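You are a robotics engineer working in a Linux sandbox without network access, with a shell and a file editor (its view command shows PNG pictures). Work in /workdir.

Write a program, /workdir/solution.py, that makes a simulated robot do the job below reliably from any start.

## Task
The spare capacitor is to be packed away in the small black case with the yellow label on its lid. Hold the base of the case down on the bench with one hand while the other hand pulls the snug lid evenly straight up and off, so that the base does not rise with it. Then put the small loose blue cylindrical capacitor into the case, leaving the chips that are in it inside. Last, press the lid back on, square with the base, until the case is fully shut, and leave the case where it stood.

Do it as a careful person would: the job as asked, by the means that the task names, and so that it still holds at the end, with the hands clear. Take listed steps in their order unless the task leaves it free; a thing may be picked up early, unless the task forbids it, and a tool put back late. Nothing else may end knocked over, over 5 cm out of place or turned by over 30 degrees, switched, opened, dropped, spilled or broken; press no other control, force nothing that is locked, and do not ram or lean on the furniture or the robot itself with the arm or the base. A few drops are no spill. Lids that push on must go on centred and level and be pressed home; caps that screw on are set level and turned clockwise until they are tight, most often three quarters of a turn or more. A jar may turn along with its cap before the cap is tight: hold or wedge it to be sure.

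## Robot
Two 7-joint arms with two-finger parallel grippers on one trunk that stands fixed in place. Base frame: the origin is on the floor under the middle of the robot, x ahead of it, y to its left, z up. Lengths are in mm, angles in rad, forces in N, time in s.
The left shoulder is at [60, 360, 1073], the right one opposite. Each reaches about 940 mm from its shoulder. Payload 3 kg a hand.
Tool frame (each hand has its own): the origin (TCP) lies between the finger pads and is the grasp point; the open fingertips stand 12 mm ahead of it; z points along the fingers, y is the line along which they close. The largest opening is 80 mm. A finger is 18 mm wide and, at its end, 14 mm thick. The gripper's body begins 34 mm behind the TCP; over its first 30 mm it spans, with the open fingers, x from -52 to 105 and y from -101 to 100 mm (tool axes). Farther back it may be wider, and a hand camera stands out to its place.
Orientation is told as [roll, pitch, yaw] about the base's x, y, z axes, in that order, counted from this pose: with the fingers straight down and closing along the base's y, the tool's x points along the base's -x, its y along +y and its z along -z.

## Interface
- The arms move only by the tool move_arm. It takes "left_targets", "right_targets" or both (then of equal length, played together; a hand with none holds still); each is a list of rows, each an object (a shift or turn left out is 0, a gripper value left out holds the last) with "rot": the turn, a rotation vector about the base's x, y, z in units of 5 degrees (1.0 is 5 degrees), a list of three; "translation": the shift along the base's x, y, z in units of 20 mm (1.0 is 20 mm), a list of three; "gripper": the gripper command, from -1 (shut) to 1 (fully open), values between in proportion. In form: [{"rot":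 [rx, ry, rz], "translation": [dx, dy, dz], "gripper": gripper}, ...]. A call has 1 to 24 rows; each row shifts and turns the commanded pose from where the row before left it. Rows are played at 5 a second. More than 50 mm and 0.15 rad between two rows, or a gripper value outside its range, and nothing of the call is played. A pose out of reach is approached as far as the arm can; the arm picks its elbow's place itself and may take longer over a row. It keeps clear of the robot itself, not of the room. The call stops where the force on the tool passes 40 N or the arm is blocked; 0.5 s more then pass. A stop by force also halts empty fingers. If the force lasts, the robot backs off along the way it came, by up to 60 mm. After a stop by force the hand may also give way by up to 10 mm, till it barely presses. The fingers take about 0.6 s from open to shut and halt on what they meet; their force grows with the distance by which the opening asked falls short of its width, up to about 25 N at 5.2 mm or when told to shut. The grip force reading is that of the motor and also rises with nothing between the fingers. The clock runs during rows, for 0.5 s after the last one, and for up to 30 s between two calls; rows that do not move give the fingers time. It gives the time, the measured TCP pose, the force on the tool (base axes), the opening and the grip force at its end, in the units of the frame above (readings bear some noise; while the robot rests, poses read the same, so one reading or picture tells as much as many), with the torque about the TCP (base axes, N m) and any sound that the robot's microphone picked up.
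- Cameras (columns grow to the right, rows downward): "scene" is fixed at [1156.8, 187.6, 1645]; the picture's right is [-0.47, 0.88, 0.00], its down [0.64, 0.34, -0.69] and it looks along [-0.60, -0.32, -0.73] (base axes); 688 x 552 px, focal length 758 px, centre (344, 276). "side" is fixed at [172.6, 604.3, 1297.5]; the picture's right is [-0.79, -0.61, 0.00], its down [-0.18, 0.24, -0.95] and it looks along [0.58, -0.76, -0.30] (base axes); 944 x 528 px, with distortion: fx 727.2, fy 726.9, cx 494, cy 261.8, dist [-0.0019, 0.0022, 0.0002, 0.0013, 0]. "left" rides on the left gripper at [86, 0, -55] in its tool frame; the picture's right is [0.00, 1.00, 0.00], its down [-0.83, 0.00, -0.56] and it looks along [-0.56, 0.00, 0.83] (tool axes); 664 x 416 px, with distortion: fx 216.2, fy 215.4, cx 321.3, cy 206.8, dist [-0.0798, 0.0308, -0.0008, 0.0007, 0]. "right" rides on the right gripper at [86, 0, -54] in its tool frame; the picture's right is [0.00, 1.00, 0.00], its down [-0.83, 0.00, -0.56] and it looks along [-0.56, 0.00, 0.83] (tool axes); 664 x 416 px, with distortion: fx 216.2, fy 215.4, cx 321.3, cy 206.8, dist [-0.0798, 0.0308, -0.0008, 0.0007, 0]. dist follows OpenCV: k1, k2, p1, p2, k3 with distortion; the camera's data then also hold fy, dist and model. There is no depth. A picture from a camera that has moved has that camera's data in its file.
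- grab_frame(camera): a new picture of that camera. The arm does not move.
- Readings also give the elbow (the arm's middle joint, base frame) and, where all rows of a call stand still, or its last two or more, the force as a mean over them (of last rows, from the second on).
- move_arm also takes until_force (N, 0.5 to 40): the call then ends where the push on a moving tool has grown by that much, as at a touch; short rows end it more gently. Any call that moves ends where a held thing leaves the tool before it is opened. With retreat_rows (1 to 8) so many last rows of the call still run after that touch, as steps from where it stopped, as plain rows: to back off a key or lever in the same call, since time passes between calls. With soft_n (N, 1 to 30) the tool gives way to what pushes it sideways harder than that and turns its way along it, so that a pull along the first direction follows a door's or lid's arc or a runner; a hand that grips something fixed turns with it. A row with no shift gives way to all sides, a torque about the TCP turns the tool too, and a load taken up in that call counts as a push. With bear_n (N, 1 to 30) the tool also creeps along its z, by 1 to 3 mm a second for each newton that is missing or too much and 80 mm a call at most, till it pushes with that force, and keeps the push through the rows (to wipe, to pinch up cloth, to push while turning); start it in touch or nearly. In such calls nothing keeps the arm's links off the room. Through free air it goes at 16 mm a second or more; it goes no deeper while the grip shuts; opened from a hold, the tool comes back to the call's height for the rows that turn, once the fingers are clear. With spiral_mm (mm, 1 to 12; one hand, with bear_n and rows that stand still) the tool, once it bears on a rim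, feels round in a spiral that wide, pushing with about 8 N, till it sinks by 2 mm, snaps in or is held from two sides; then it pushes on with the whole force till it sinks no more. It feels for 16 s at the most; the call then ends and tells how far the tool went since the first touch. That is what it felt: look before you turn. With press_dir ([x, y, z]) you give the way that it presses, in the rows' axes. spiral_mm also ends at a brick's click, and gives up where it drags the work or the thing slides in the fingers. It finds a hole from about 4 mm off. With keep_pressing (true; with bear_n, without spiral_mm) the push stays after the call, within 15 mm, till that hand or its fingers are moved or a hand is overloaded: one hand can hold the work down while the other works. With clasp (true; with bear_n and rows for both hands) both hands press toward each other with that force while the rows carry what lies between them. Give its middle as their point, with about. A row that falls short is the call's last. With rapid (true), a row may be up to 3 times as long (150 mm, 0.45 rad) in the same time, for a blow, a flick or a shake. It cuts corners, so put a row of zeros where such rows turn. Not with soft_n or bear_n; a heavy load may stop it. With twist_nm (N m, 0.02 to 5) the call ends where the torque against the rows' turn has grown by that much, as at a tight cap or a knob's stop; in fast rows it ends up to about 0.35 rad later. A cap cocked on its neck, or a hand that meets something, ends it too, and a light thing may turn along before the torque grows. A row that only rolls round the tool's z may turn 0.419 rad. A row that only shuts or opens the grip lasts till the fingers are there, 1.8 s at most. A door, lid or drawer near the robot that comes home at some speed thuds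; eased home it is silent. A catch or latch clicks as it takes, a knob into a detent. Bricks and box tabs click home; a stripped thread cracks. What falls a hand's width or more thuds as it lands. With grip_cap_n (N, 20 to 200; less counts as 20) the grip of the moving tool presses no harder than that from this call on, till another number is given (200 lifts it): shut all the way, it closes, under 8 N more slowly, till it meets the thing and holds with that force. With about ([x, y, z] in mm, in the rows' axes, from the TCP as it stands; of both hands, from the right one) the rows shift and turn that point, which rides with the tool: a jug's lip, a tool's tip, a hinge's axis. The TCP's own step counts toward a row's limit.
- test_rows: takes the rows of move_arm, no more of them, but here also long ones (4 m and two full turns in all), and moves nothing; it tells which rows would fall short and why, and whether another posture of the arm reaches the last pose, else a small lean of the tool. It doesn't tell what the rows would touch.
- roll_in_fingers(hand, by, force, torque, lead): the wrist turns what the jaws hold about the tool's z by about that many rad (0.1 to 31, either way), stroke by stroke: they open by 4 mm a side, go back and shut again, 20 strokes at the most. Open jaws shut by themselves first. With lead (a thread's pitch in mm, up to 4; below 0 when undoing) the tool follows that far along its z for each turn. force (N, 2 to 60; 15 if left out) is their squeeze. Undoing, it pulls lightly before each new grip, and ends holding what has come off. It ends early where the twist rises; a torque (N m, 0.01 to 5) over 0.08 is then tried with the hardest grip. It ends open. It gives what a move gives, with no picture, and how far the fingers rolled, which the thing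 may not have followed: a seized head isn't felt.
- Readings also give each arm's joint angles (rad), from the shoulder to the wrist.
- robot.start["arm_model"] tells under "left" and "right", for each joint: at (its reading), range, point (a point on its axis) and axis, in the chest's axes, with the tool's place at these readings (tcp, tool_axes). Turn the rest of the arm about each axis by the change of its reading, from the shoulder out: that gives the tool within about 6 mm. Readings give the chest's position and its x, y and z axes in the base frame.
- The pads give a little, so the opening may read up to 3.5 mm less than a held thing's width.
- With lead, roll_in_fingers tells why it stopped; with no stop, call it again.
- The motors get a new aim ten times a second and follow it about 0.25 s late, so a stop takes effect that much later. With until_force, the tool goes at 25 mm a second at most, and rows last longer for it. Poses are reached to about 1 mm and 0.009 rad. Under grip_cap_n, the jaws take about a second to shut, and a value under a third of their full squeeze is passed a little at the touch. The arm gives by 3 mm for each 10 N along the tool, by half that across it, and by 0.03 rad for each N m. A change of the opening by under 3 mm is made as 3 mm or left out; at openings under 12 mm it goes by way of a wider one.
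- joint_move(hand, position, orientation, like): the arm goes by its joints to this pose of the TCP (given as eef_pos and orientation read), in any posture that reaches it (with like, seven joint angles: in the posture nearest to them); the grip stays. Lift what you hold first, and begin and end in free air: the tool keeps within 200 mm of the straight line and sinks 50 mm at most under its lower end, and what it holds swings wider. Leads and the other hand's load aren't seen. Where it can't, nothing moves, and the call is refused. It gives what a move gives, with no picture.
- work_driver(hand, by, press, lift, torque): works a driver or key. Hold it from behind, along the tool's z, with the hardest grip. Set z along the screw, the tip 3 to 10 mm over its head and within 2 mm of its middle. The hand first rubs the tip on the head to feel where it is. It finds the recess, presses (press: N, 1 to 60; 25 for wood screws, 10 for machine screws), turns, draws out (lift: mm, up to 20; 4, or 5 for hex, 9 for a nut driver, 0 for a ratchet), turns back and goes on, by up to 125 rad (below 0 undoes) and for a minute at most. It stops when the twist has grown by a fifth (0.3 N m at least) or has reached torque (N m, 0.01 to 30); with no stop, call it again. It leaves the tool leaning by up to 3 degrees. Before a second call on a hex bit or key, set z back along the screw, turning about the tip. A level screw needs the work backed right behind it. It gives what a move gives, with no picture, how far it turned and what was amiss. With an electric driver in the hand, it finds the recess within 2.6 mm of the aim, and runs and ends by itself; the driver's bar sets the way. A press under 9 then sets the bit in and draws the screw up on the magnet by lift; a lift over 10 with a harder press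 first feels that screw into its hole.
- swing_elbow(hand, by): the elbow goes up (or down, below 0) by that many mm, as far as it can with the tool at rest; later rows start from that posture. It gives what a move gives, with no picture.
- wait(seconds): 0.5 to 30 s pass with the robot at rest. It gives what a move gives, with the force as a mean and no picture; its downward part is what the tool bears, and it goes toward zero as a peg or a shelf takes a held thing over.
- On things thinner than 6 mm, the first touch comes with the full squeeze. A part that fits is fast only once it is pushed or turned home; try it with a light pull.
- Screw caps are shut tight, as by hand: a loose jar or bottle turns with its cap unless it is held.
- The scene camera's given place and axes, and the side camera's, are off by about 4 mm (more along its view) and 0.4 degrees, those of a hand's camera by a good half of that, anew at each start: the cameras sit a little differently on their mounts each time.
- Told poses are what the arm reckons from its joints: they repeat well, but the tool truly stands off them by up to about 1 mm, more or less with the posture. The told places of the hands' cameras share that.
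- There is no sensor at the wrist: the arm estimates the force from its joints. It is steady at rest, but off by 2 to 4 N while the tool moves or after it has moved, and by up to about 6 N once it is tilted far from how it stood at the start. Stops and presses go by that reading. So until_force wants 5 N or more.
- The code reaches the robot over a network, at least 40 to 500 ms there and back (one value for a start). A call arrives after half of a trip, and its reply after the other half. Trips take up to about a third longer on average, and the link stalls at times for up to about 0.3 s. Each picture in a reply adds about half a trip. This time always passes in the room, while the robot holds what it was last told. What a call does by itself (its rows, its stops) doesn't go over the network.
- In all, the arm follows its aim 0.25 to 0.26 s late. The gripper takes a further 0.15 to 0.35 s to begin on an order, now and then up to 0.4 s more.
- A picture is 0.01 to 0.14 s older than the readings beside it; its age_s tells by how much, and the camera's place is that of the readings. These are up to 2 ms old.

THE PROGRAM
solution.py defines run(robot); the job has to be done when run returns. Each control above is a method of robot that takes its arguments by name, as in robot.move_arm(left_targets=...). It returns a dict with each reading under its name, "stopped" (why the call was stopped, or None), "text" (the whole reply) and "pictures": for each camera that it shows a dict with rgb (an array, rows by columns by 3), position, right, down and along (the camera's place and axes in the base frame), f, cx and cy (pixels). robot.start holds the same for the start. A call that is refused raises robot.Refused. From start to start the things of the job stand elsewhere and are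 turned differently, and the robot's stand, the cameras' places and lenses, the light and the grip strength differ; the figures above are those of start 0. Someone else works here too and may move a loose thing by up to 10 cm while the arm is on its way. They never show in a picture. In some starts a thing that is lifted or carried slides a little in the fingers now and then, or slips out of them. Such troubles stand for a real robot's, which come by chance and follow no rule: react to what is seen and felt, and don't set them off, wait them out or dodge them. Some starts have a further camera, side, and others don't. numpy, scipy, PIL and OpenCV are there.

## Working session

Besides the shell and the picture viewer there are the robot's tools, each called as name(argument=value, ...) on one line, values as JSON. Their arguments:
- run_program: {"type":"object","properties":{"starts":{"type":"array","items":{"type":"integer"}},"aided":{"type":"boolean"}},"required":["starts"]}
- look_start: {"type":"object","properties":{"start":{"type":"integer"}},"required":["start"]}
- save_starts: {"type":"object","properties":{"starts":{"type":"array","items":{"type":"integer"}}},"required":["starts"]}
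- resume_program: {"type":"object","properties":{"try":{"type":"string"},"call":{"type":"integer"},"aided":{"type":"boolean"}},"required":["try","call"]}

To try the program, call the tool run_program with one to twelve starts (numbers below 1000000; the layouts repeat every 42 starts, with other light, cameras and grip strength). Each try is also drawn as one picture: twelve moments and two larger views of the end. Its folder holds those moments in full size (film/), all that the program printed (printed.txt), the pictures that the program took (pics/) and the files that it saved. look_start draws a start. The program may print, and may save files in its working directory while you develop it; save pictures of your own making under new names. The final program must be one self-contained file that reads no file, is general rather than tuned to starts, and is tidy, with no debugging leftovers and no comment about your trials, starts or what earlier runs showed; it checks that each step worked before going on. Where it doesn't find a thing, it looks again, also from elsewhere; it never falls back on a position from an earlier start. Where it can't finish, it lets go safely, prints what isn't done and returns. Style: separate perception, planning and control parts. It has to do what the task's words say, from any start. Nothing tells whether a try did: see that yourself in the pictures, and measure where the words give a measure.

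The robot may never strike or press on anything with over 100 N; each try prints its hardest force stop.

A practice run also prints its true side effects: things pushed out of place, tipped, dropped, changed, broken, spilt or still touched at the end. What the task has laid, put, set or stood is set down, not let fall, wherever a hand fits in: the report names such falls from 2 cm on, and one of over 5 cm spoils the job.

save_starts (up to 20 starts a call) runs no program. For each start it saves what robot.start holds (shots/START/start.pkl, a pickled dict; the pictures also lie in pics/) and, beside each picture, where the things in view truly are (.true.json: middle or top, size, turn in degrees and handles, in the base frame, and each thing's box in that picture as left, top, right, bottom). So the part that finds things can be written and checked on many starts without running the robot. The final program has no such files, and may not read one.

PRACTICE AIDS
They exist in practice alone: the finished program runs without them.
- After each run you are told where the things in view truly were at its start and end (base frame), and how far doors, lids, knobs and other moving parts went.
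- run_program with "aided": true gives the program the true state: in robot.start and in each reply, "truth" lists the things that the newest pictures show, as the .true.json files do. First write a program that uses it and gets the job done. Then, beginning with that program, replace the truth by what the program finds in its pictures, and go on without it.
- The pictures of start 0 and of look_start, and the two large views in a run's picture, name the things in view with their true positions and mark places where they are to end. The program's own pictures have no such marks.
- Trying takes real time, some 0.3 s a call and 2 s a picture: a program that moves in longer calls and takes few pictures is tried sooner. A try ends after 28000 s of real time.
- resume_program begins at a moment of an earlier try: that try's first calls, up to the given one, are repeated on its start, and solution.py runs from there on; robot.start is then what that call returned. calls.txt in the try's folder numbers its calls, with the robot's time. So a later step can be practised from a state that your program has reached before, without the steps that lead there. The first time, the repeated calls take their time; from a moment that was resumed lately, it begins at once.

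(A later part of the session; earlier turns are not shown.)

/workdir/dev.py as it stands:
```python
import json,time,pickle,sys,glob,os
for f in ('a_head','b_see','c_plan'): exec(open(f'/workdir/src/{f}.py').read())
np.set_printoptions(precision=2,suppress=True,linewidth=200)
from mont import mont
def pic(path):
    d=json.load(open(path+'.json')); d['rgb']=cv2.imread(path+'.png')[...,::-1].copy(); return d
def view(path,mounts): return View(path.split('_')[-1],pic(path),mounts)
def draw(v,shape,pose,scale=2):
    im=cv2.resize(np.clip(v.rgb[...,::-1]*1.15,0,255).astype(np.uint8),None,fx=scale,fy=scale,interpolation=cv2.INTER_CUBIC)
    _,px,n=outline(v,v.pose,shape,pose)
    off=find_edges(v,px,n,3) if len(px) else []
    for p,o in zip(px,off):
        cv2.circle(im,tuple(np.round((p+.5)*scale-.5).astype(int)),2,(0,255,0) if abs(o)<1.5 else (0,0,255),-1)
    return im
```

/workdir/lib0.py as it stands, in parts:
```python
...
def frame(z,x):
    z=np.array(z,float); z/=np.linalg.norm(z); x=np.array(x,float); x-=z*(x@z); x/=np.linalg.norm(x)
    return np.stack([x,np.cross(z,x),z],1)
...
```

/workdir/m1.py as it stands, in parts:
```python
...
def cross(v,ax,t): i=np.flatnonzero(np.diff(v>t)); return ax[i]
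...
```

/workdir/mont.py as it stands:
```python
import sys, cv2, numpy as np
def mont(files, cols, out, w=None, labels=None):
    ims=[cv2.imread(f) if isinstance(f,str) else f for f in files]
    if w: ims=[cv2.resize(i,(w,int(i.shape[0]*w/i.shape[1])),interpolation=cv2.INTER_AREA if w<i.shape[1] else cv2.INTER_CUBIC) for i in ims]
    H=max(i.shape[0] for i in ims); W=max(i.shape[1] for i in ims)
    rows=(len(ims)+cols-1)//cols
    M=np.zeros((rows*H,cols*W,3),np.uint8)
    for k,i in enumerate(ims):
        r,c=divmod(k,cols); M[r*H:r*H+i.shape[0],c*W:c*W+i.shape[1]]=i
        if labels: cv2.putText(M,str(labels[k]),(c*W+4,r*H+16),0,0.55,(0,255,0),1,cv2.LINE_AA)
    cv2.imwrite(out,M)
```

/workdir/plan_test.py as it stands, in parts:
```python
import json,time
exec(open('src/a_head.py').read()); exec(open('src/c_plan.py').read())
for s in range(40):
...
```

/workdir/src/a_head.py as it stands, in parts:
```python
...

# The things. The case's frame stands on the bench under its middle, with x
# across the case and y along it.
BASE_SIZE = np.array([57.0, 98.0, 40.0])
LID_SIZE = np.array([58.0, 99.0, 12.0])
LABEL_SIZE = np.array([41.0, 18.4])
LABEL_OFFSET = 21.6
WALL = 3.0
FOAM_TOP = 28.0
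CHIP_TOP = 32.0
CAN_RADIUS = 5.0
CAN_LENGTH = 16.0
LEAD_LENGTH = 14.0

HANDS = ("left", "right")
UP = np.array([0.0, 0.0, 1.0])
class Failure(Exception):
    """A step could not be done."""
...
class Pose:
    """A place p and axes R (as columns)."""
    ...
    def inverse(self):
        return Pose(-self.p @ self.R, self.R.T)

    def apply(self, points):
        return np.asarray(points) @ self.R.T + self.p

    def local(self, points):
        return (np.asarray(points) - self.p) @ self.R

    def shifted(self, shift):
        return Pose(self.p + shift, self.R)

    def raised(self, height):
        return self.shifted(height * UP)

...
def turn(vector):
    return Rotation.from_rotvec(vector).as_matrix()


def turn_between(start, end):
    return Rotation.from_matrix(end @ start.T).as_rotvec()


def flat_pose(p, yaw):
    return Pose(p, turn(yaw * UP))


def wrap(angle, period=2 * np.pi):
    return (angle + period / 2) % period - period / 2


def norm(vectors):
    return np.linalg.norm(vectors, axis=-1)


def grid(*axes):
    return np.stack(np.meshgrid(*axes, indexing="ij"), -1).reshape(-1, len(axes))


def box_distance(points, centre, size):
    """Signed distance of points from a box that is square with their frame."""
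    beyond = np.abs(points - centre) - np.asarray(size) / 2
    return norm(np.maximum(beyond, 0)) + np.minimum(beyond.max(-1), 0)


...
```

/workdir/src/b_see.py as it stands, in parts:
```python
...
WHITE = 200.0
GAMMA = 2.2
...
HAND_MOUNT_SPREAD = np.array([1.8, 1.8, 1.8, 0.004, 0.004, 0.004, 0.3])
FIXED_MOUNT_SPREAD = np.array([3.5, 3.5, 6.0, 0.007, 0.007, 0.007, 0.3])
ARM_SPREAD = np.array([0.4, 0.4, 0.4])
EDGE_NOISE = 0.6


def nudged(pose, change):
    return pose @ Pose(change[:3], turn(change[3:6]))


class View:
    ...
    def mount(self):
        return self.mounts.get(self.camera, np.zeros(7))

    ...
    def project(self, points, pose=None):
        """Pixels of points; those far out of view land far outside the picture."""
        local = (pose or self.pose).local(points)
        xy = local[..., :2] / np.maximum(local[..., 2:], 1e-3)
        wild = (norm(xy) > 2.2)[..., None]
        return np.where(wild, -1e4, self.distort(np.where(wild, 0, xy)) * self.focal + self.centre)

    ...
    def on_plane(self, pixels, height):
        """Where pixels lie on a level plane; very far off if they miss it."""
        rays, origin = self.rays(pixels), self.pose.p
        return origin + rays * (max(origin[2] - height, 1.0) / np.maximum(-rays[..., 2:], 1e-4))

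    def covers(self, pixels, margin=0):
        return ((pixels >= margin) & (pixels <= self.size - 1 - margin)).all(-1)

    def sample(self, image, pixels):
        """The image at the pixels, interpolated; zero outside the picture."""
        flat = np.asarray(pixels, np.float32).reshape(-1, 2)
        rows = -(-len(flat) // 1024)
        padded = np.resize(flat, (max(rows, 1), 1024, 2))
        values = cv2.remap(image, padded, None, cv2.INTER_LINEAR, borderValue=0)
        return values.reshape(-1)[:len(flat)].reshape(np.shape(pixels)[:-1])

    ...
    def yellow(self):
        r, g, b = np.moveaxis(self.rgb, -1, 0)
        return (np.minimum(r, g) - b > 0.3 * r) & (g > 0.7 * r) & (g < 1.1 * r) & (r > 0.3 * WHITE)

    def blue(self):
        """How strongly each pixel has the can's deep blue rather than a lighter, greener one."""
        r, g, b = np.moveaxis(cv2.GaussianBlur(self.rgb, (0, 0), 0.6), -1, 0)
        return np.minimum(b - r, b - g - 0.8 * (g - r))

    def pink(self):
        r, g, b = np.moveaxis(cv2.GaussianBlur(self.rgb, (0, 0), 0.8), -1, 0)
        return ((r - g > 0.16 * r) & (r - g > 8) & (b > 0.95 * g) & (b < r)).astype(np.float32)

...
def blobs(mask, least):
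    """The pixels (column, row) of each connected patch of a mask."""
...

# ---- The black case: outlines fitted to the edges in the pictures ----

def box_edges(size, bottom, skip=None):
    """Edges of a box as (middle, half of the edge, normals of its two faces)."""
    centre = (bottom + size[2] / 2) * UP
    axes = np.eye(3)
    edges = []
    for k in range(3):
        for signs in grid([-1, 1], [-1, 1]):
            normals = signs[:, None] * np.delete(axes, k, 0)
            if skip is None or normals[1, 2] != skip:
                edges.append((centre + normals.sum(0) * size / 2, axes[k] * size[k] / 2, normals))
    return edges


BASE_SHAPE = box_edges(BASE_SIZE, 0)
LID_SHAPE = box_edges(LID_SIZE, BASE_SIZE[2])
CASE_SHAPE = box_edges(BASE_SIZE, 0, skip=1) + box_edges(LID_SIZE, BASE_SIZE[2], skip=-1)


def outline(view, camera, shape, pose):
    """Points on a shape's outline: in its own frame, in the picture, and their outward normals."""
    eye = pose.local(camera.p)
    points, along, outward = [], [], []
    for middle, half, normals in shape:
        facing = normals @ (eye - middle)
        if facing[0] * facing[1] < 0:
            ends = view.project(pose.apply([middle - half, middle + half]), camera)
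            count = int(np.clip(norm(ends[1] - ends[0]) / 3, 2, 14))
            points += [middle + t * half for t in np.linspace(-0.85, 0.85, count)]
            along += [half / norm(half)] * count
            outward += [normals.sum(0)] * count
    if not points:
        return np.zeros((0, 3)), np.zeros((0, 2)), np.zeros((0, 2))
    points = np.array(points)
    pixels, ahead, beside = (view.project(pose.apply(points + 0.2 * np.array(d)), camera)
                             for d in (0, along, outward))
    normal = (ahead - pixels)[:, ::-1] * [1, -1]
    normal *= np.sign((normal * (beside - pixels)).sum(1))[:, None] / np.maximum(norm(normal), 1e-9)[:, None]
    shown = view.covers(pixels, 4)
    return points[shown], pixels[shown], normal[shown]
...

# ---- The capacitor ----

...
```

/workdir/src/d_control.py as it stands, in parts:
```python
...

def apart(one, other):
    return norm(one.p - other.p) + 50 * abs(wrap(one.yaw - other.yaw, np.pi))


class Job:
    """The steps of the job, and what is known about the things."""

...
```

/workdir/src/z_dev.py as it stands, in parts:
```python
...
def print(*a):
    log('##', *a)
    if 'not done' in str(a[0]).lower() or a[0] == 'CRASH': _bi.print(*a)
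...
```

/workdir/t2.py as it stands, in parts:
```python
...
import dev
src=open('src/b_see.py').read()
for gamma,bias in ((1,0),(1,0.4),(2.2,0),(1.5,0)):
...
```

```bash
cd /workdir; cp -r src src_v1; python3 - <<'EOF'
p='src/a_head.py'; s=open(p).read()
s=s.replace('''HANDS = ("left", "right")''','''CASE_HEIGHT = BASE_SIZE[2] + LID_SIZE[2]

HANDS = ("left", "right")''').replace("LEAD_LENGTH = 14.0\n\n","LEAD_LENGTH = 14.0\n")
s=s.replace('''# The things. The case's frame stands on the bench under its middle, with x
# across the case and y along it.''','''# The things. The case's frame stands on the bench under its middle, with x
# across the case and y along it. The lid's frame is the same while it is on.''')
i=s.index("def box_distance")
s=s[:i]+'''class Box(namedtuple("Box", "size bottom")):
    """A box over the origin of its frame."""

    @property
    def centre(self):
        return (self.bottom + self.size[2] / 2) * UP

    @property
    def corners(self):
        return self.centre + grid([-0.5, 0.5], [-0.5, 0.5], [-0.5, 0.5]) * self.size

    def distance(self, pose, points):
        """The signed distance of points from the box at a pose."""
        beyond = np.abs(pose.local(points) - self.centre) - self.size / 2
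        return norm(np.maximum(beyond, 0)) + np.minimum(beyond.max(-1), 0)


BASE = Box(BASE_SIZE, 0.0)
LID = Box(LID_SIZE, BASE_SIZE[2])

# The can's middle, the yaw of its axis, and the side of its leads (+1, -1, or 0 if unseen).
Capacitor = namedtuple("Capacitor", "centre yaw leads")
'''
s=s.replace('''def norm(vectors):''','''def apart(one, other):
    """How far the ends of the case move between two poses, roughly."""
    return norm(one.p - other.p) + LID_SIZE[1] / 2 * norm(turn_between(one.R, other.R))


def norm(vectors):''')
open(p,'w').write(s)

p='src/b_see.py'; s=open(p).read()
i=s.index("# ---- The black case"); j=s.index("# ---- The capacitor")
s=s[:i]+'''# ---- The black case: outlines fitted to the edges in the pictures ----

def box_edges(box, skip=None):
    """Edges of a box as (middle, half of the edge, normals of its two faces)."""
    axes = np.eye(3)
    edges = []
    for k in range(3):
        for signs in grid([-1, 1], [-1, 1]):
            normals = signs[:, None] * np.delete(axes, k, 0)
            if skip is None or normals[1, 2] != skip:
                edges.append((box.centre + normals.sum(0) * box.size / 2, axes[k] * box.size[k] / 2, normals))
    return edges


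BASE_SHAPE = box_edges(BASE)
LID_SHAPE = box_edges(LID)
CASE_SHAPE = box_edges(BASE, skip=1) + box_edges(LID, skip=-1)


def shows_base(view, pixels, base):
    """Which pixels look toward the base."""
    rays, eye = view.rays(pixels) @ base.R + 1e-9, base.local(view.pose.p) - BASE.centre
    near, far = np.sort([(side * BASE.size / 2 - eye) / rays for side in (-1, 1)], axis=0)
    return (near.max(-1) < far.min(-1)) & (far.min(-1) > 0)


def outline(view, camera, shape, pose, base=None):
    """Points on a shape's outline: in its own frame, in the picture, and their outward normals.

    With base, those are left out that would be black against the black base.
    """
    eye = pose.local(camera.p)
    points, along, outward = [], [], []
    for middle, half, normals in shape:
        facing = normals @ (eye - middle)
        if facing[0] * facing[1] < 0:
            ends = view.project(pose.apply([middle - half, middle + half]), camera)
            count = int(np.clip(norm(ends[1] - ends[0]) / 3, 2, 14))
            points += [middle + t * half for t in np.linspace(-0.85, 0.85, count)]
            along += [half / norm(half)] * count
            outward += [normals.sum(0)] * count
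    points, along, outward = (np.reshape(rows, (-1, 3)) for rows in (points, along, outward))
    pixels, ahead, beside = (view.project(pose.apply(points + 0.2 * d), camera) for d in (0, along, outward))
    normal = (ahead - pixels)[:, ::-1] * [1, -1]
    normal *= np.sign((normal * (beside - pixels)).sum(1))[:, None] / np.maximum(norm(normal), 1e-9)[:, None]
    shown = view.covers(pixels, 4)
    if base:
        shown[shown] = ~shows_base(view, pixels[shown] + 3 * normal[shown], base)
    return points[shown], pixels[shown], normal[shown]


def find_edges(view, pixels, normals, width):
    """How far along each normal black gives way to a brighter ground; nan where it does not."""
    steps = np.arange(-width - 3, width + 3.1, 0.5)
    profile = view.sample(view.light, pixels[:, None] + steps[:, None] * normals[:, None])
    level = (profile[:, :-2] + profile[:, 1:-1] + profile[:, 2:]) / 3
    inside, outside = level[:, :-10], level[:, 10:]
    contrast = np.where((inside < 0.36 * WHITE) & (outside > 1.8 * inside + 0.1 * WHITE), outside - inside, 0)
    best = (contrast * (1 - 0.3 * (steps[6:-6] / width) ** 2)).argmax(1)
    rows = np.arange(len(pixels))
    dark, bright = inside[rows, best, None] ** GAMMA, outside[rows, best, None] ** GAMMA
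    window = profile[rows[:, None], best[:, None] + np.arange(2, 11)] ** GAMMA
    share = np.clip((window - dark) / np.maximum(bright - dark, 1), 0, 1)
    return np.where(contrast[rows, best] > 0, steps[best + 6] + 2.25 - 0.5 * share.sum(1), np.nan)


def agreement(views, shape, pose, base=None, within=1.5):
    """The share of a shape's outline that lies on edges, for each view; the best comes first."""
    shares = []
    for view in views:
        _, pixels, normals = outline(view, view.pose, shape, pose, base)
        hits = np.abs(find_edges(view, pixels, normals, within + 1.5)) <= within
        shares.append(hits.sum() / max(len(hits), 20))
    return sorted(shares, reverse=True)


def fit_outline(views, shape, guess, spread, base=None, widths=(10, 6, 4, 2.5), calibrate=False):
    """Move a pose, within spread (6 values), till the shape's outline lies on the edges.

    With calibrate, the cameras' mounts are fitted along with it and kept.
    """
    cameras = sorted({view.camera for view in views}) if calibrate else []
    spreads = ([np.asarray(spread, float)] + [ARM_SPREAD] * len(views)
               + [HAND_MOUNT_SPREAD if camera in HANDS else FIXED_MOUNT_SPREAD for camera in cameras])
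    cuts = np.cumsum([len(s) for s in spreads])[:-1]
    spreads = np.concatenate(spreads)

    def unpack(x):
        change, *rest = np.split(x * spreads, cuts)
        mounts = {**views[0].mounts, **dict(zip(cameras, rest[len(views):]))}
        used = [mounts.get(view.camera, np.zeros(7)) for view in views]
        placed = [nudged(view.told, mount).shifted(shift) for view, mount, shift in zip(views, used, rest)]
        return nudged(guess, change), placed, [mount[6] for mount in used], mounts

    def residuals(x, matches):
        pose, placed, blur, _ = unpack(x)
        return np.concatenate([
            ((view.project(pose.apply(points), camera) - found) * normals).sum(1) + bias
            for view, camera, bias, (points, found, normals) in zip(views, placed, blur, matches)]) / EDGE_NOISE

    x = np.zeros(len(spreads))
    if calibrate:
        x[-7 * len(cameras):] = np.concatenate([views[0].mounts.get(c, np.zeros(7)) for c in cameras])
        x /= spreads
    for width in widths:
        pose, placed, _, _ = unpack(x)
        matches = []
        for view, camera in zip(views, placed):
            points, pixels, normals = outline(view, camera, shape, pose, base)
            offset = find_edges(view, pixels, normals, width)
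            hit = np.isfinite(offset)
            matches.append((points[hit], pixels[hit] + offset[hit, None] * normals[hit], normals[hit]))
        error = residuals(x, matches)
        slope = np.stack([(residuals(x + 0.01 * unit, matches) - error) / 0.01 for unit in np.eye(len(x))], 1)
        step = np.zeros(len(x))
        for tolerance in np.geomspace(width, 0.6, 6) / EDGE_NOISE:
            weighted = slope.T / (1 + ((error + slope @ step) / tolerance) ** 2) ** 2
            step = -np.linalg.solve(weighted @ slope + np.eye(len(x)), weighted @ error + x)
        x += step
    pose, _, _, mounts = unpack(x)
    views[0].mounts.update(mounts)
    return pose


def rectangle(points):
    """The pose (x along the long side), length and width of the rectangle around level points."""
    origin = points.mean(0)
    corners = cv2.boxPoints(cv2.minAreaRect((points - origin)[:, :2].astype(np.float32)))
    short, long = sorted(np.diff(corners[:3], axis=0), key=norm)
    middle = origin + np.append(corners.mean(0), 0)
    return flat_pose(middle, wrap(np.arctan2(long[1], long[0]), np.pi)), norm(long), norm(short)


def yellow_patches(view):
    """The outlines of yellow patches on a black ground."""
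    mask = cv2.morphologyEx(view.yellow().astype(np.uint8), cv2.MORPH_CLOSE, np.ones((3, 3), np.uint8))
    for pixels in blobs(mask, 12):
        middle = pixels.mean(0)
        hull = cv2.convexHull(pixels.astype(np.float32))[:, 0]
        around = hull + (hull - middle) * (0.15 + 2.0 / np.maximum(norm(hull - middle), 1))[:, None]
        if np.median(view.sample(view.light, around)) < 0.4 * WHITE:
            yield hull


def find_labels(views):
    """Level poses of the yellow patches that two views agree on and that are as long as the label."""
    patches = [(view, hull, view.rays((hull.min(0) + hull.max(0)) / 2))
               for view in views for hull in yellow_patches(view)]
    for i, (view, hull, ray) in enumerate(patches):
        for other, other_hull, other_ray in patches[:i]:
            if norm(np.cross(ray, other_ray)) < 0.25:
                continue
            far = np.linalg.lstsq(np.stack([ray, -other_ray], 1), other.pose.p - view.pose.p, rcond=None)[0]
            points = np.array([view.pose.p + far[0] * ray, other.pose.p + far[1] * other_ray])
            if far.min() > 0 and norm(points[0] - points[1]) < 25:
                for seer, pixels in ((view, hull), (other, other_hull)):
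                    label, length, width = rectangle(seer.on_plane(pixels, points[:, 2].mean()))
                    if 0.7 < length / LABEL_SIZE[0] < 1.35 and 0.3 < width / LABEL_SIZE[1] < 1.8:
                        yield label


def lid_guesses(views, slopes):
    """Poses that the lid may have, by its label, which lies off its middle toward either end."""
    return [label @ Pose(np.zeros(3), turn([slope, 0, 0])) @ Pose([0, side * LABEL_OFFSET, -CASE_HEIGHT])
            for label in find_labels(views) for slope in slopes for side in (-1, 1)]


def find_case(views):
    """The shut case, or None. The cameras' mounts are fitted on it."""
    guesses = lid_guesses(views, [0.0])
    if not guesses:
        return None
    guess = max(guesses, key=lambda pose: sum(agreement(views, CASE_SHAPE, pose, within=5)))
    case = fit_outline(views, CASE_SHAPE, guess, CASE_SPREAD, widths=(12, 8, 5, 2.5), calibrate=True)
    return case if agreement(views, CASE_SHAPE, case)[1] > 0.5 else None


def find_base(views, expected):
    """The open base, where it is expected or else by its pink foam; or None."""
    def guesses():
        yield expected
        for view in views:
            for pixels in blobs(view.pink() > 0.5, 150):
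                foam, length, width = rectangle(view.on_plane(pixels, expected.p[2] + FOAM_TOP))
                if 60 < length < 105 and 25 < width < 60:
                    yield flat_pose(foam.p - FOAM_TOP * UP, wrap(foam.yaw + np.pi / 2, np.pi))

    for guess in guesses():
        base = fit_outline(views, BASE_SHAPE, guess, BASE_SPREAD)
        if agreement(views, BASE_SHAPE, base)[0] > 0.65:
            return base
    return None


def find_loose_lid(views, base):
    """The lid where it lies with its label up, on the bench, on the base or leaning on it; or None."""
    def rests(lid):
        low = lid.apply(LID.corners)[:, 2].min() - base.p[2]
        return -8 < low < BASE_SIZE[2] + 10

    guesses = sorted(filter(rests, lid_guesses(views, np.radians(np.arange(-48, 49, 12)))),
                     key=lambda lid: -sum(agreement(views, LID_SHAPE, lid, base, within=4)))
    fits = [fit_outline(views, LID_SHAPE, guess, LOOSE_LID_SPREAD, base) for guess in guesses[:5]]
    lid = max(filter(rests, fits), key=lambda lid: sum(agreement(views, LID_SHAPE, lid, base)), default=None)
    return lid if lid and agreement(views, LID_SHAPE, lid, base)[1] > 0.4 else None


def find_held_lid(views, expected, base):
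    """The lid in the fingers, where it may have slid down; or None."""
    guess = max((expected.raised(height) for height in np.arange(-12, 4, 1.0)),
                key=lambda lid: sum(agreement(views, LID_SHAPE, lid, base, within=2.5)))
    lid = fit_outline(views, LID_SHAPE, guess, HELD_LID_SPREAD, base)
    return lid if agreement(views, LID_SHAPE, lid, base)[0] > 0.4 else None


'''+s[j:]
s=s.replace("EDGE_NOISE = 0.6\n","""EDGE_NOISE = 0.6
# How far a thing may be off a guess at its pose: shift (mm) and turn (rad) in its own axes.
CASE_SPREAD = np.array([15, 15, 15, 1e-6, 1e-6, 0.15])
BASE_SPREAD = np.array([8, 8, 0.2, 1e-6, 1e-6, 0.1])
LOOSE_LID_SPREAD = np.array([8, 8, 6, 0.1, 0.04, 0.1])
HELD_LID_SPREAD = np.array([1.5, 3, 3, 0.025, 0.008, 0.01])
""")
s=s.rstrip()+'''


def lies_in_case(view, base):
    """Whether a view from above shows the can's blue between the walls of the base."""
    inside = BASE_SIZE[:2] / 2 - WALL
    points = base.apply(grid(*(np.arange(-half, half, 1.0) for half in inside), [FOAM_TOP + CAN_RADIUS]))
    return (view.sample(view.blue(), view.project(points)) > 14).sum() > 0.3 * CAN_LENGTH * 2 * CAN_RADIUS
'''
open(p,'w').write(s)
EOF
cat > src/c_plan.py <<'EOF'
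# =============================================================================
# Planning
# =============================================================================

SHOULDER = {"left": np.array([60.0, 360.0, 1073.0]), "right": np.array([60.0, -360.0, 1073.0])}
WRIST_BACK, WRIST_ASIDE = 207.0, 88.0
EASY_STRETCH, HOLD_STRETCH, FULL_STRETCH = 700.0, 713.5, 716.5
LAST_JOINT_RANGE = (-3.45, 1.88)
SPIN_MIDDLE = {"left": np.radians(-65), "right": np.radians(65)}
FINGERS_DOWN = np.diag([-1.0, 1.0, -1.0])
WIDE_OPEN = 80.0
PICK_OPENING = 24.0
RELEASE_OPENING = 19.0
TIP_CLEARANCE = 2.2


# ---- The hands and their reach ----

def hand_axes(heading, pitch, roll=0.0):
    """Tool axes with the camera's side toward heading and raised by pitch."""
    angles = np.stack(np.broadcast_arrays(heading, roll, -np.asarray(pitch)), -1)
    return Rotation.from_euler("ZXY", angles).as_matrix() @ np.diag([1.0, -1.0, -1.0])


def finger_points(opening):
    points = []
    for z, half_width, thickness in ((12, 9, 14.5), (-6, 9, 16), (-20, 10, 22), (-34, 11, 27)):
        inner, outer = opening / 2, opening / 2 + thickness
        points.append(grid([-half_width, 0, half_width], [-outer, -inner, inner, outer], [z]))
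    return np.concatenate(points)


def palm_points():
    across = np.linspace(-101, 101, 13)
    camera = [(97, -49), (110, -68), (89, -82), (76, -62), (55, -78)]
    ring = np.linspace(0, 2 * np.pi, 12, endpoint=False)
    return np.concatenate([
        grid([-21, 0, 21], across, [-34]),
        grid([-28, 28], across, [-70, -105]),
        grid([-52], [-17, 0, 17], [-45, -81]),
        [(x, y, z) for x, z in camera for y in (-13, 13)],
        [(50 * np.cos(a), 50 * np.sin(a), z) for a in ring for z in (-110, -165)],
    ])


PALM = palm_points()


def lowest(pose, points):
    return pose.apply(points)[:, 2].min()


def stretch(hand, p, R):
    """The shortest distance from the shoulder to the wrist for a tool pose."""
    z = R[..., 2]
    arm = p - WRIST_BACK * z - SHOULDER[hand]
    along = (arm * z).sum(-1)
    return np.hypot(along, norm(arm - along[..., None] * z) - WRIST_ASIDE)


def in_reach(hand, p, R, limit=FULL_STRETCH):
    """Whether the arm is long enough for a tool pose, and its last joint turns far enough."""
    arm = p - SHOULDER[hand]
    angle = np.arctan2(-(arm * R[..., 1]).sum(-1), -(arm * R[..., 0]).sum(-1))
    angle = -angle if hand == "right" else angle
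    low, high = LAST_JOINT_RANGE
    return ((angle - low) % (2 * np.pi) <= high - low) & (stretch(hand, p, R) <= limit)


def lean_and_spin(hand, R):
    """Split tool axes into a lean and a spin, unwound as the wrist allows."""
    axis = np.cross(-UP, R[:, 2])
    lean = axis / max(norm(axis), 1e-9) * np.arctan2(norm(axis), -R[2, 2])
    spin = Pose(np.zeros(3), turn(-lean) @ R @ FINGERS_DOWN).yaw
    return lean, SPIN_MIDDLE[hand] + wrap(spin - SPIN_MIDDLE[hand])


def blend(hand, start, end, step):
    """Poses from start to end, at most step mm and a row's turn apart."""
    lean0, spin0 = lean_and_spin(hand, start.R)
    lean1, spin1 = lean_and_spin(hand, end.R)
    angle = norm(lean1 - lean0) + abs(spin1 - spin0)
    count = int(np.ceil(max(norm(end.p - start.p) / step, angle / 0.135, 1)))
    return [Pose(start.p + t * (end.p - start.p),
                 turn(lean0 + t * (lean1 - lean0)) @ turn((spin0 + t * (spin1 - spin0)) * UP) @ FINGERS_DOWN)
            for t in np.arange(1, count + 1) / count]


def arch(start, end, level):
    """A way from start to end that crosses at this height or above."""
    return [pose.raised(excess(level, pose.p[2])) for pose in (start, end)] + [end]


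def excess(value, limit):
    return np.maximum(value - limit, 0)


# ---- Grips on the case, in its frame ----

def lid_grip(pitch, heading=np.pi / 2, along=2.0):
    """A grip across the lid in which the fingertips stay just above its lower edge."""
    hand = Pose([0, along, 0], hand_axes(heading, pitch))
    return hand.raised(LID.bottom + 1.0 - lowest(hand, finger_points(WIDE_OPEN)))


# The hands lean away from each other, so that both fit on the case at once.
LID_GRIP = lid_grip(np.radians(-40))
BASE_GRIP = Pose([0, -46, 26], hand_axes(np.pi / 2, np.radians(50)))
RIGHT_WATCHING = BASE_GRIP.shifted([0, -40, 20])
RIGHT_ABOVE = BASE_GRIP.shifted([0, -80, 100])
RIGHT_ASIDE = BASE_GRIP.shifted([0, -170, 110])
LEFT_ABOVE = LID_GRIP.shifted([0, 60, 100])


def grip_depth(lid_in_hand):
    """How far the fingertips reach down the sides of the lid."""
    return CASE_HEIGHT - lowest(lid_in_hand.inverse(), finger_points(WIDE_OPEN))


def plan_lid_pick(lid, base, home):
    """A grip on the loose lid that can also press it on and slide the case home; or None."""
    fingers = finger_points(WIDE_OPEN)
    best, least = None, np.inf
    for side, lean, along in grid([1, -1], np.arange(-20, 51, 5), np.arange(-28, 29, 7)):
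        grip = lid_grip(-side * np.radians(lean), side * np.pi / 2, along)
        pick, press, last = lid @ grip, base @ grip, home @ grip
        gap = BASE.distance(base, pick.apply(np.concatenate([fingers, PALM]))).min()
        cost = ((lean - 30) / 20) ** 2 + (along / 12) ** 2 + 3 * (side < 0) + (excess(8, gap) / 3) ** 2
        clear = gap > 2 and lowest(pick, fingers) > base.p[2] - 1 and lowest(pick, PALM) > base.p[2] + 6
        if cost < least and clear and all(in_reach("left", pose.p, pose.R) for pose in (pick, press, last)):
            best, least = grip, cost
    return best


def plan_lid_rest(lid, lid_in_hand, bench):
    """The hand's pose that sets the lid on the bench, one end first if the palm needs the room."""
    for slope in np.radians(np.arange(0, 16)):
        rest = flat_pose(lid.p, lid.yaw) @ Pose(np.zeros(3), turn([slope, 0, 0]))
        rest = rest.raised(bench - lowest(rest, LID.corners))
        if lowest(rest @ lid_in_hand.inverse(), PALM) > bench + 6:
            break
    return rest @ lid_in_hand.inverse()


# ---- The capacitor ----

def pinch_point(pitch):
    """Where the can's middle comes to lie between pads that are just clear of the bench."""
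    slope = abs(pitch)
    height = CAN_RADIUS - TIP_CLEARANCE
    ahead = min(height / max(np.tan(slope), 1e-6), 18 * np.cos(slope))
    middle = (ahead - height * np.tan(slope)) / 2
    side = -1.0 if pitch >= 0 else 1.0
    level = np.array([np.cos(pitch), 0, np.sin(pitch)])
    up = np.array([np.sin(pitch), 0, -np.cos(pitch)])
    return np.array([9 * side, 0, 12]) - side * middle * level + height * up


def can_underside(pitch):
    """Points on the underside of the held can and its leads, in the tool's frame."""
    level = np.array([np.cos(pitch), 0, np.sin(pitch)])
    up = np.array([np.sin(pitch), 0, -np.cos(pitch)])
    ends = np.array([-1, 1])[:, None] * level
    return pinch_point(pitch) + np.concatenate([
        ends * CAN_LENGTH / 2 - CAN_RADIUS * up, ends * (CAN_LENGTH / 2 + LEAD_LENGTH) - 2.5 * up])


def plan_release(hand, base, bed, pitch):
    """The best (cost, tool pose) that lays a can, picked at this pitch, on the bed.

    bed is the place along the base where the foam is free. The can is to lie
    across the base, let go from as low as the chips allow.
    """
    side, skew, nod, roll = grid([0, np.pi], np.radians(np.arange(-24, 25, 6)),
                                 np.radians(np.arange(-20, 21, 5)), np.radians(np.arange(-12, 13, 4))).T
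    R = hand_axes(base.yaw + side + skew, pitch + nod, roll)
    centre = pinch_point(pitch)

    def drop(points):
        return -(R[:, 2] @ (points - centre).T).min(1)

    can_drop = drop(can_underside(pitch))
    height = np.maximum.reduce([FOAM_TOP + 1.0 + can_drop,
                                CHIP_TOP + TIP_CLEARANCE + drop(finger_points(RELEASE_OPENING)),
                                BASE_SIZE[2] + 4.0 + drop(PALM[np.abs(PALM[:, 0]) < 60]),
                                20.0 + drop(PALM)])
    p = base.apply([0, bed, 0]) + height[:, None] * UP - R @ centre
    fall = height - can_drop - FOAM_TOP
    cost = ((fall / 5) ** 2 + (skew / np.radians(16)) ** 2 + (nod / np.radians(12)) ** 2
            + (roll / np.radians(8)) ** 2 + (excess(stretch(hand, p, R), EASY_STRETCH) / 10) ** 2)
    cost[(fall > 12) | ~in_reach(hand, p, R)] = np.inf
    best = cost.argmin()
    return cost[best], Pose(p[best], R[best])


Pick = namedtuple("Pick", "cost hand pose pitch")


def plan_picks(hand, capacitor, base, bed=0.0, lid=None):
    """Ways to take the capacitor from the bench and lay it in the base, best first.

    The jaws close across the can, or up to some skew off that where the arm's
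    reach, the base or the loose lid asks for it.
    """
    pitches = np.radians(np.arange(-25, 46, 5))
    skews = np.radians([0, -7, 7, -14, 14, -21, 21, -28, 28, -36, 36, -45, 45])
    side, skew, index, roll = grid([0, np.pi], skews, np.arange(len(pitches)),
                                   np.radians([0, -2.5, 2.5, -5, 5])).T
    index = index.astype(int)
    pitch = pitches[index]
    R = hand_axes(capacitor.yaw + side + skew, pitch, roll)
    fingers = finger_points(PICK_OPENING)
    centres = np.array([pinch_point(angle) for angle in pitches])[index]
    p = capacitor.centre - np.einsum("nij,nj->ni", R, centres)
    p[:, 2] = capacitor.centre[2] - CAN_RADIUS + TIP_CLEARANCE - (R[:, 2] @ fingers.T).min(1)
    release = np.array([plan_release(hand, base, bed, angle)[0] for angle in pitches])
    cost = ((skew / np.radians(14)) ** 2 + (pitch / np.radians(28)) ** 2 + (roll / np.radians(3)) ** 2
            + excess(-pitch, 0) + (excess(stretch(hand, p, R), EASY_STRETCH) / 12) ** 2 + release[index])
    usable = np.flatnonzero(in_reach(hand, p, R) & np.isfinite(cost))
    points = p[usable, None] + np.concatenate([fingers, PALM]) @ R[usable].transpose(0, 2, 1)
    gap = BASE.distance(base, points).min(-1)
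    if lid:
        gap = np.minimum(gap, LID.distance(lid, points).min(-1))
    cost[usable] += (excess(11, gap) / 4) ** 2
    usable = usable[gap > 3]
    return [Pick(cost[i], hand, Pose(p[i], R[i]), pitch[i]) for i in usable[np.argsort(cost[usable])]]


# ---- Where to work ----

def can_hold(spot):
    grips = {"left": spot @ LID_GRIP, "right": spot @ BASE_GRIP}
    return all(in_reach(hand, grip.p, grip.R, HOLD_STRETCH) for hand, grip in grips.items())


def can_slide(case, spot, capacitor, ground):
    """Whether the case stays on bare bench, and off the capacitor, on its way to a spot."""
    way = [flat_pose(case.p + t * (spot.p - case.p), case.yaw + t * wrap(spot.yaw - case.yaw))
           for t in np.linspace(0, 1, 9)]
    if capacitor:
        gaps = [BASE.distance(pose, capacitor.centre) for pose in way]
        if min(gaps) < min(gaps[0], CAN_LENGTH / 2 + LEAD_LENGTH + 5) - 0.1:
            return False
    sole = grid(np.linspace(-0.5, 0.5, 7), np.linspace(-0.5, 0.5, 11), [0]) * (BASE_SIZE + 8)
    swept = np.concatenate([pose.apply(sole) for pose in way])
    fresh = swept[BASE.distance(case, swept) > 12]
    return len(fresh) == 0 or ground.bare(fresh).mean() > 0.93


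def plan_work_spot(case, capacitor, ground):
    """Where to work on the case: where it stands, unless reach or the capacitor asks for a slide."""
    moves = grid(np.arange(-64, 41, 2.0), np.arange(-160, 161, 8.0), np.radians(np.arange(-40, 41, 10)))
    efforts = norm(moves[:, :2]) / 8 + 30 * np.abs(moves[:, 2]) + 6 * moves.any(1)
    best, least, tried = None, np.inf, []
    for i in np.argsort(efforts):
        if efforts[i] >= least or len(tried) > 80:
            break
        spot = flat_pose(case.p + [*moves[i, :2], 0], case.yaw + moves[i, 2])
        mark = moves[i] * [1, 1, 60]
        if (tried and norm(np.array(tried) - mark).min() < 12) or not can_hold(spot):
            continue
        if can_slide(case, spot, capacitor, ground):
            tried.append(mark)
            picks = plan_picks("right", capacitor, spot) if capacitor else []
            cost = efforts[i] + (picks[0].cost if picks else 100 * bool(capacitor))
            if cost < least:
                best, least = spot, cost
    if best is None:
        raise Failure("both hands cannot reach the case")
    return best
EOF
cat > t5.py <<'EOF'
from dev import *
print(LID_GRIP.p)
for x in (729,779,829):
  for y in (49,99,149):
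    home=flat_pose([x,y,850],0)
    class G:
        def bare(s,p): return p[:,0]>x-100
    spot=plan_work_spot(home,None,G())
    out=[]
    for lid in (spot@Pose([0,170,-40]),spot@Pose([0,105,-40]),spot@Pose([0,20,0]),spot@Pose([0,90,20],turn([-.45,0,0]))@Pose([0,0,-40]),spot@Pose([10,150,-40],turn([0,0,.6])),spot@Pose([10,150,-40],turn([0,0,-.6]))):
        g=plan_lid_pick(lid,spot,home)
        out.append('None' if g is None else '%s lean %.0f y %.0f'%('down' if g.R[1,0]>0 else 'up',np.degrees(np.arcsin(-g.R[1,2])),g.p[1]))
    print(x,y,(spot.p-home.p)[:2],out)
r=plan_lid_rest(Pose([700,300,830]),LID_GRIP.inverse(),850); l=r@LID_GRIP.inverse(); print(r.p,l.p,np.degrees(l.tilt),lowest(r,PALM),lowest(r,finger_points(80)))
EOF
python3 t5.py
```

```text
[ 0.    2.   55.98]
729 49 [0. 0.] ['down lean 30 y 0', 'down lean 30 y 0', 'down lean 30 y 0', 'down lean 15 y 0', 'down lean 30 y 0', 'down lean 30 y 0']
729 99 [0. 0.] ['down lean 30 y 0', 'down lean 30 y 0', 'down lean 30 y 0', 'down lean 15 y 0', 'down lean 30 y 0', 'down lean 30 y 0']
729 149 [0. 0.] ['down lean 30 y 0', 'down lean 30 y 0', 'down lean 30 y 0', 'down lean 15 y 0', 'down lean 30 y 0', 'down lean 30 y 0']
779 49 [0. 0.] ['down lean 30 y 0', 'down lean 30 y 0', 'down lean 30 y 0', 'down lean 15 y 0', 'down lean 30 y 0', 'down lean 30 y 0']
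779 99 [0. 0.] ['down lean 30 y 0', 'down lean 30 y 0', 'down lean 30 y 0', 'down lean 15 y 0', 'down lean 30 y 0', 'down lean 30 y 0']
779 149 [0. 0.] ['down lean 30 y 0', 'down lean 30 y 0', 'down lean 30 y 0', 'down lean 15 y 0', 'down lean 30 y 0', 'down lean 30 y 0']
829 49 [0. 0.] ['down lean 30 y 0', 'down lean 30 y 0', 'down lean 30 y 0', 'up lean 30 y 0', 'down lean 30 y 0', 'None']
829 99 [-14.  -8.] ['down lean 30 y 0', 'down lean 30 y 0', 'down lean 30 y 0', 'down lean 15 y 0', 'down lean 30 y 0', 'down lean 15 y 0']
829 149 [-30. -16.] ['down lean 30 y 0', 'down lean 30 y 0', 'down lean 30 y 0', 'down lean 15 y 0', 'down lean 30 y 0', 'down lean 25 y 0']
[700.   296.14 871.27] [700.   300.   815.39] 6.000000000000086 857.6544399974135 856.2921235769818
```

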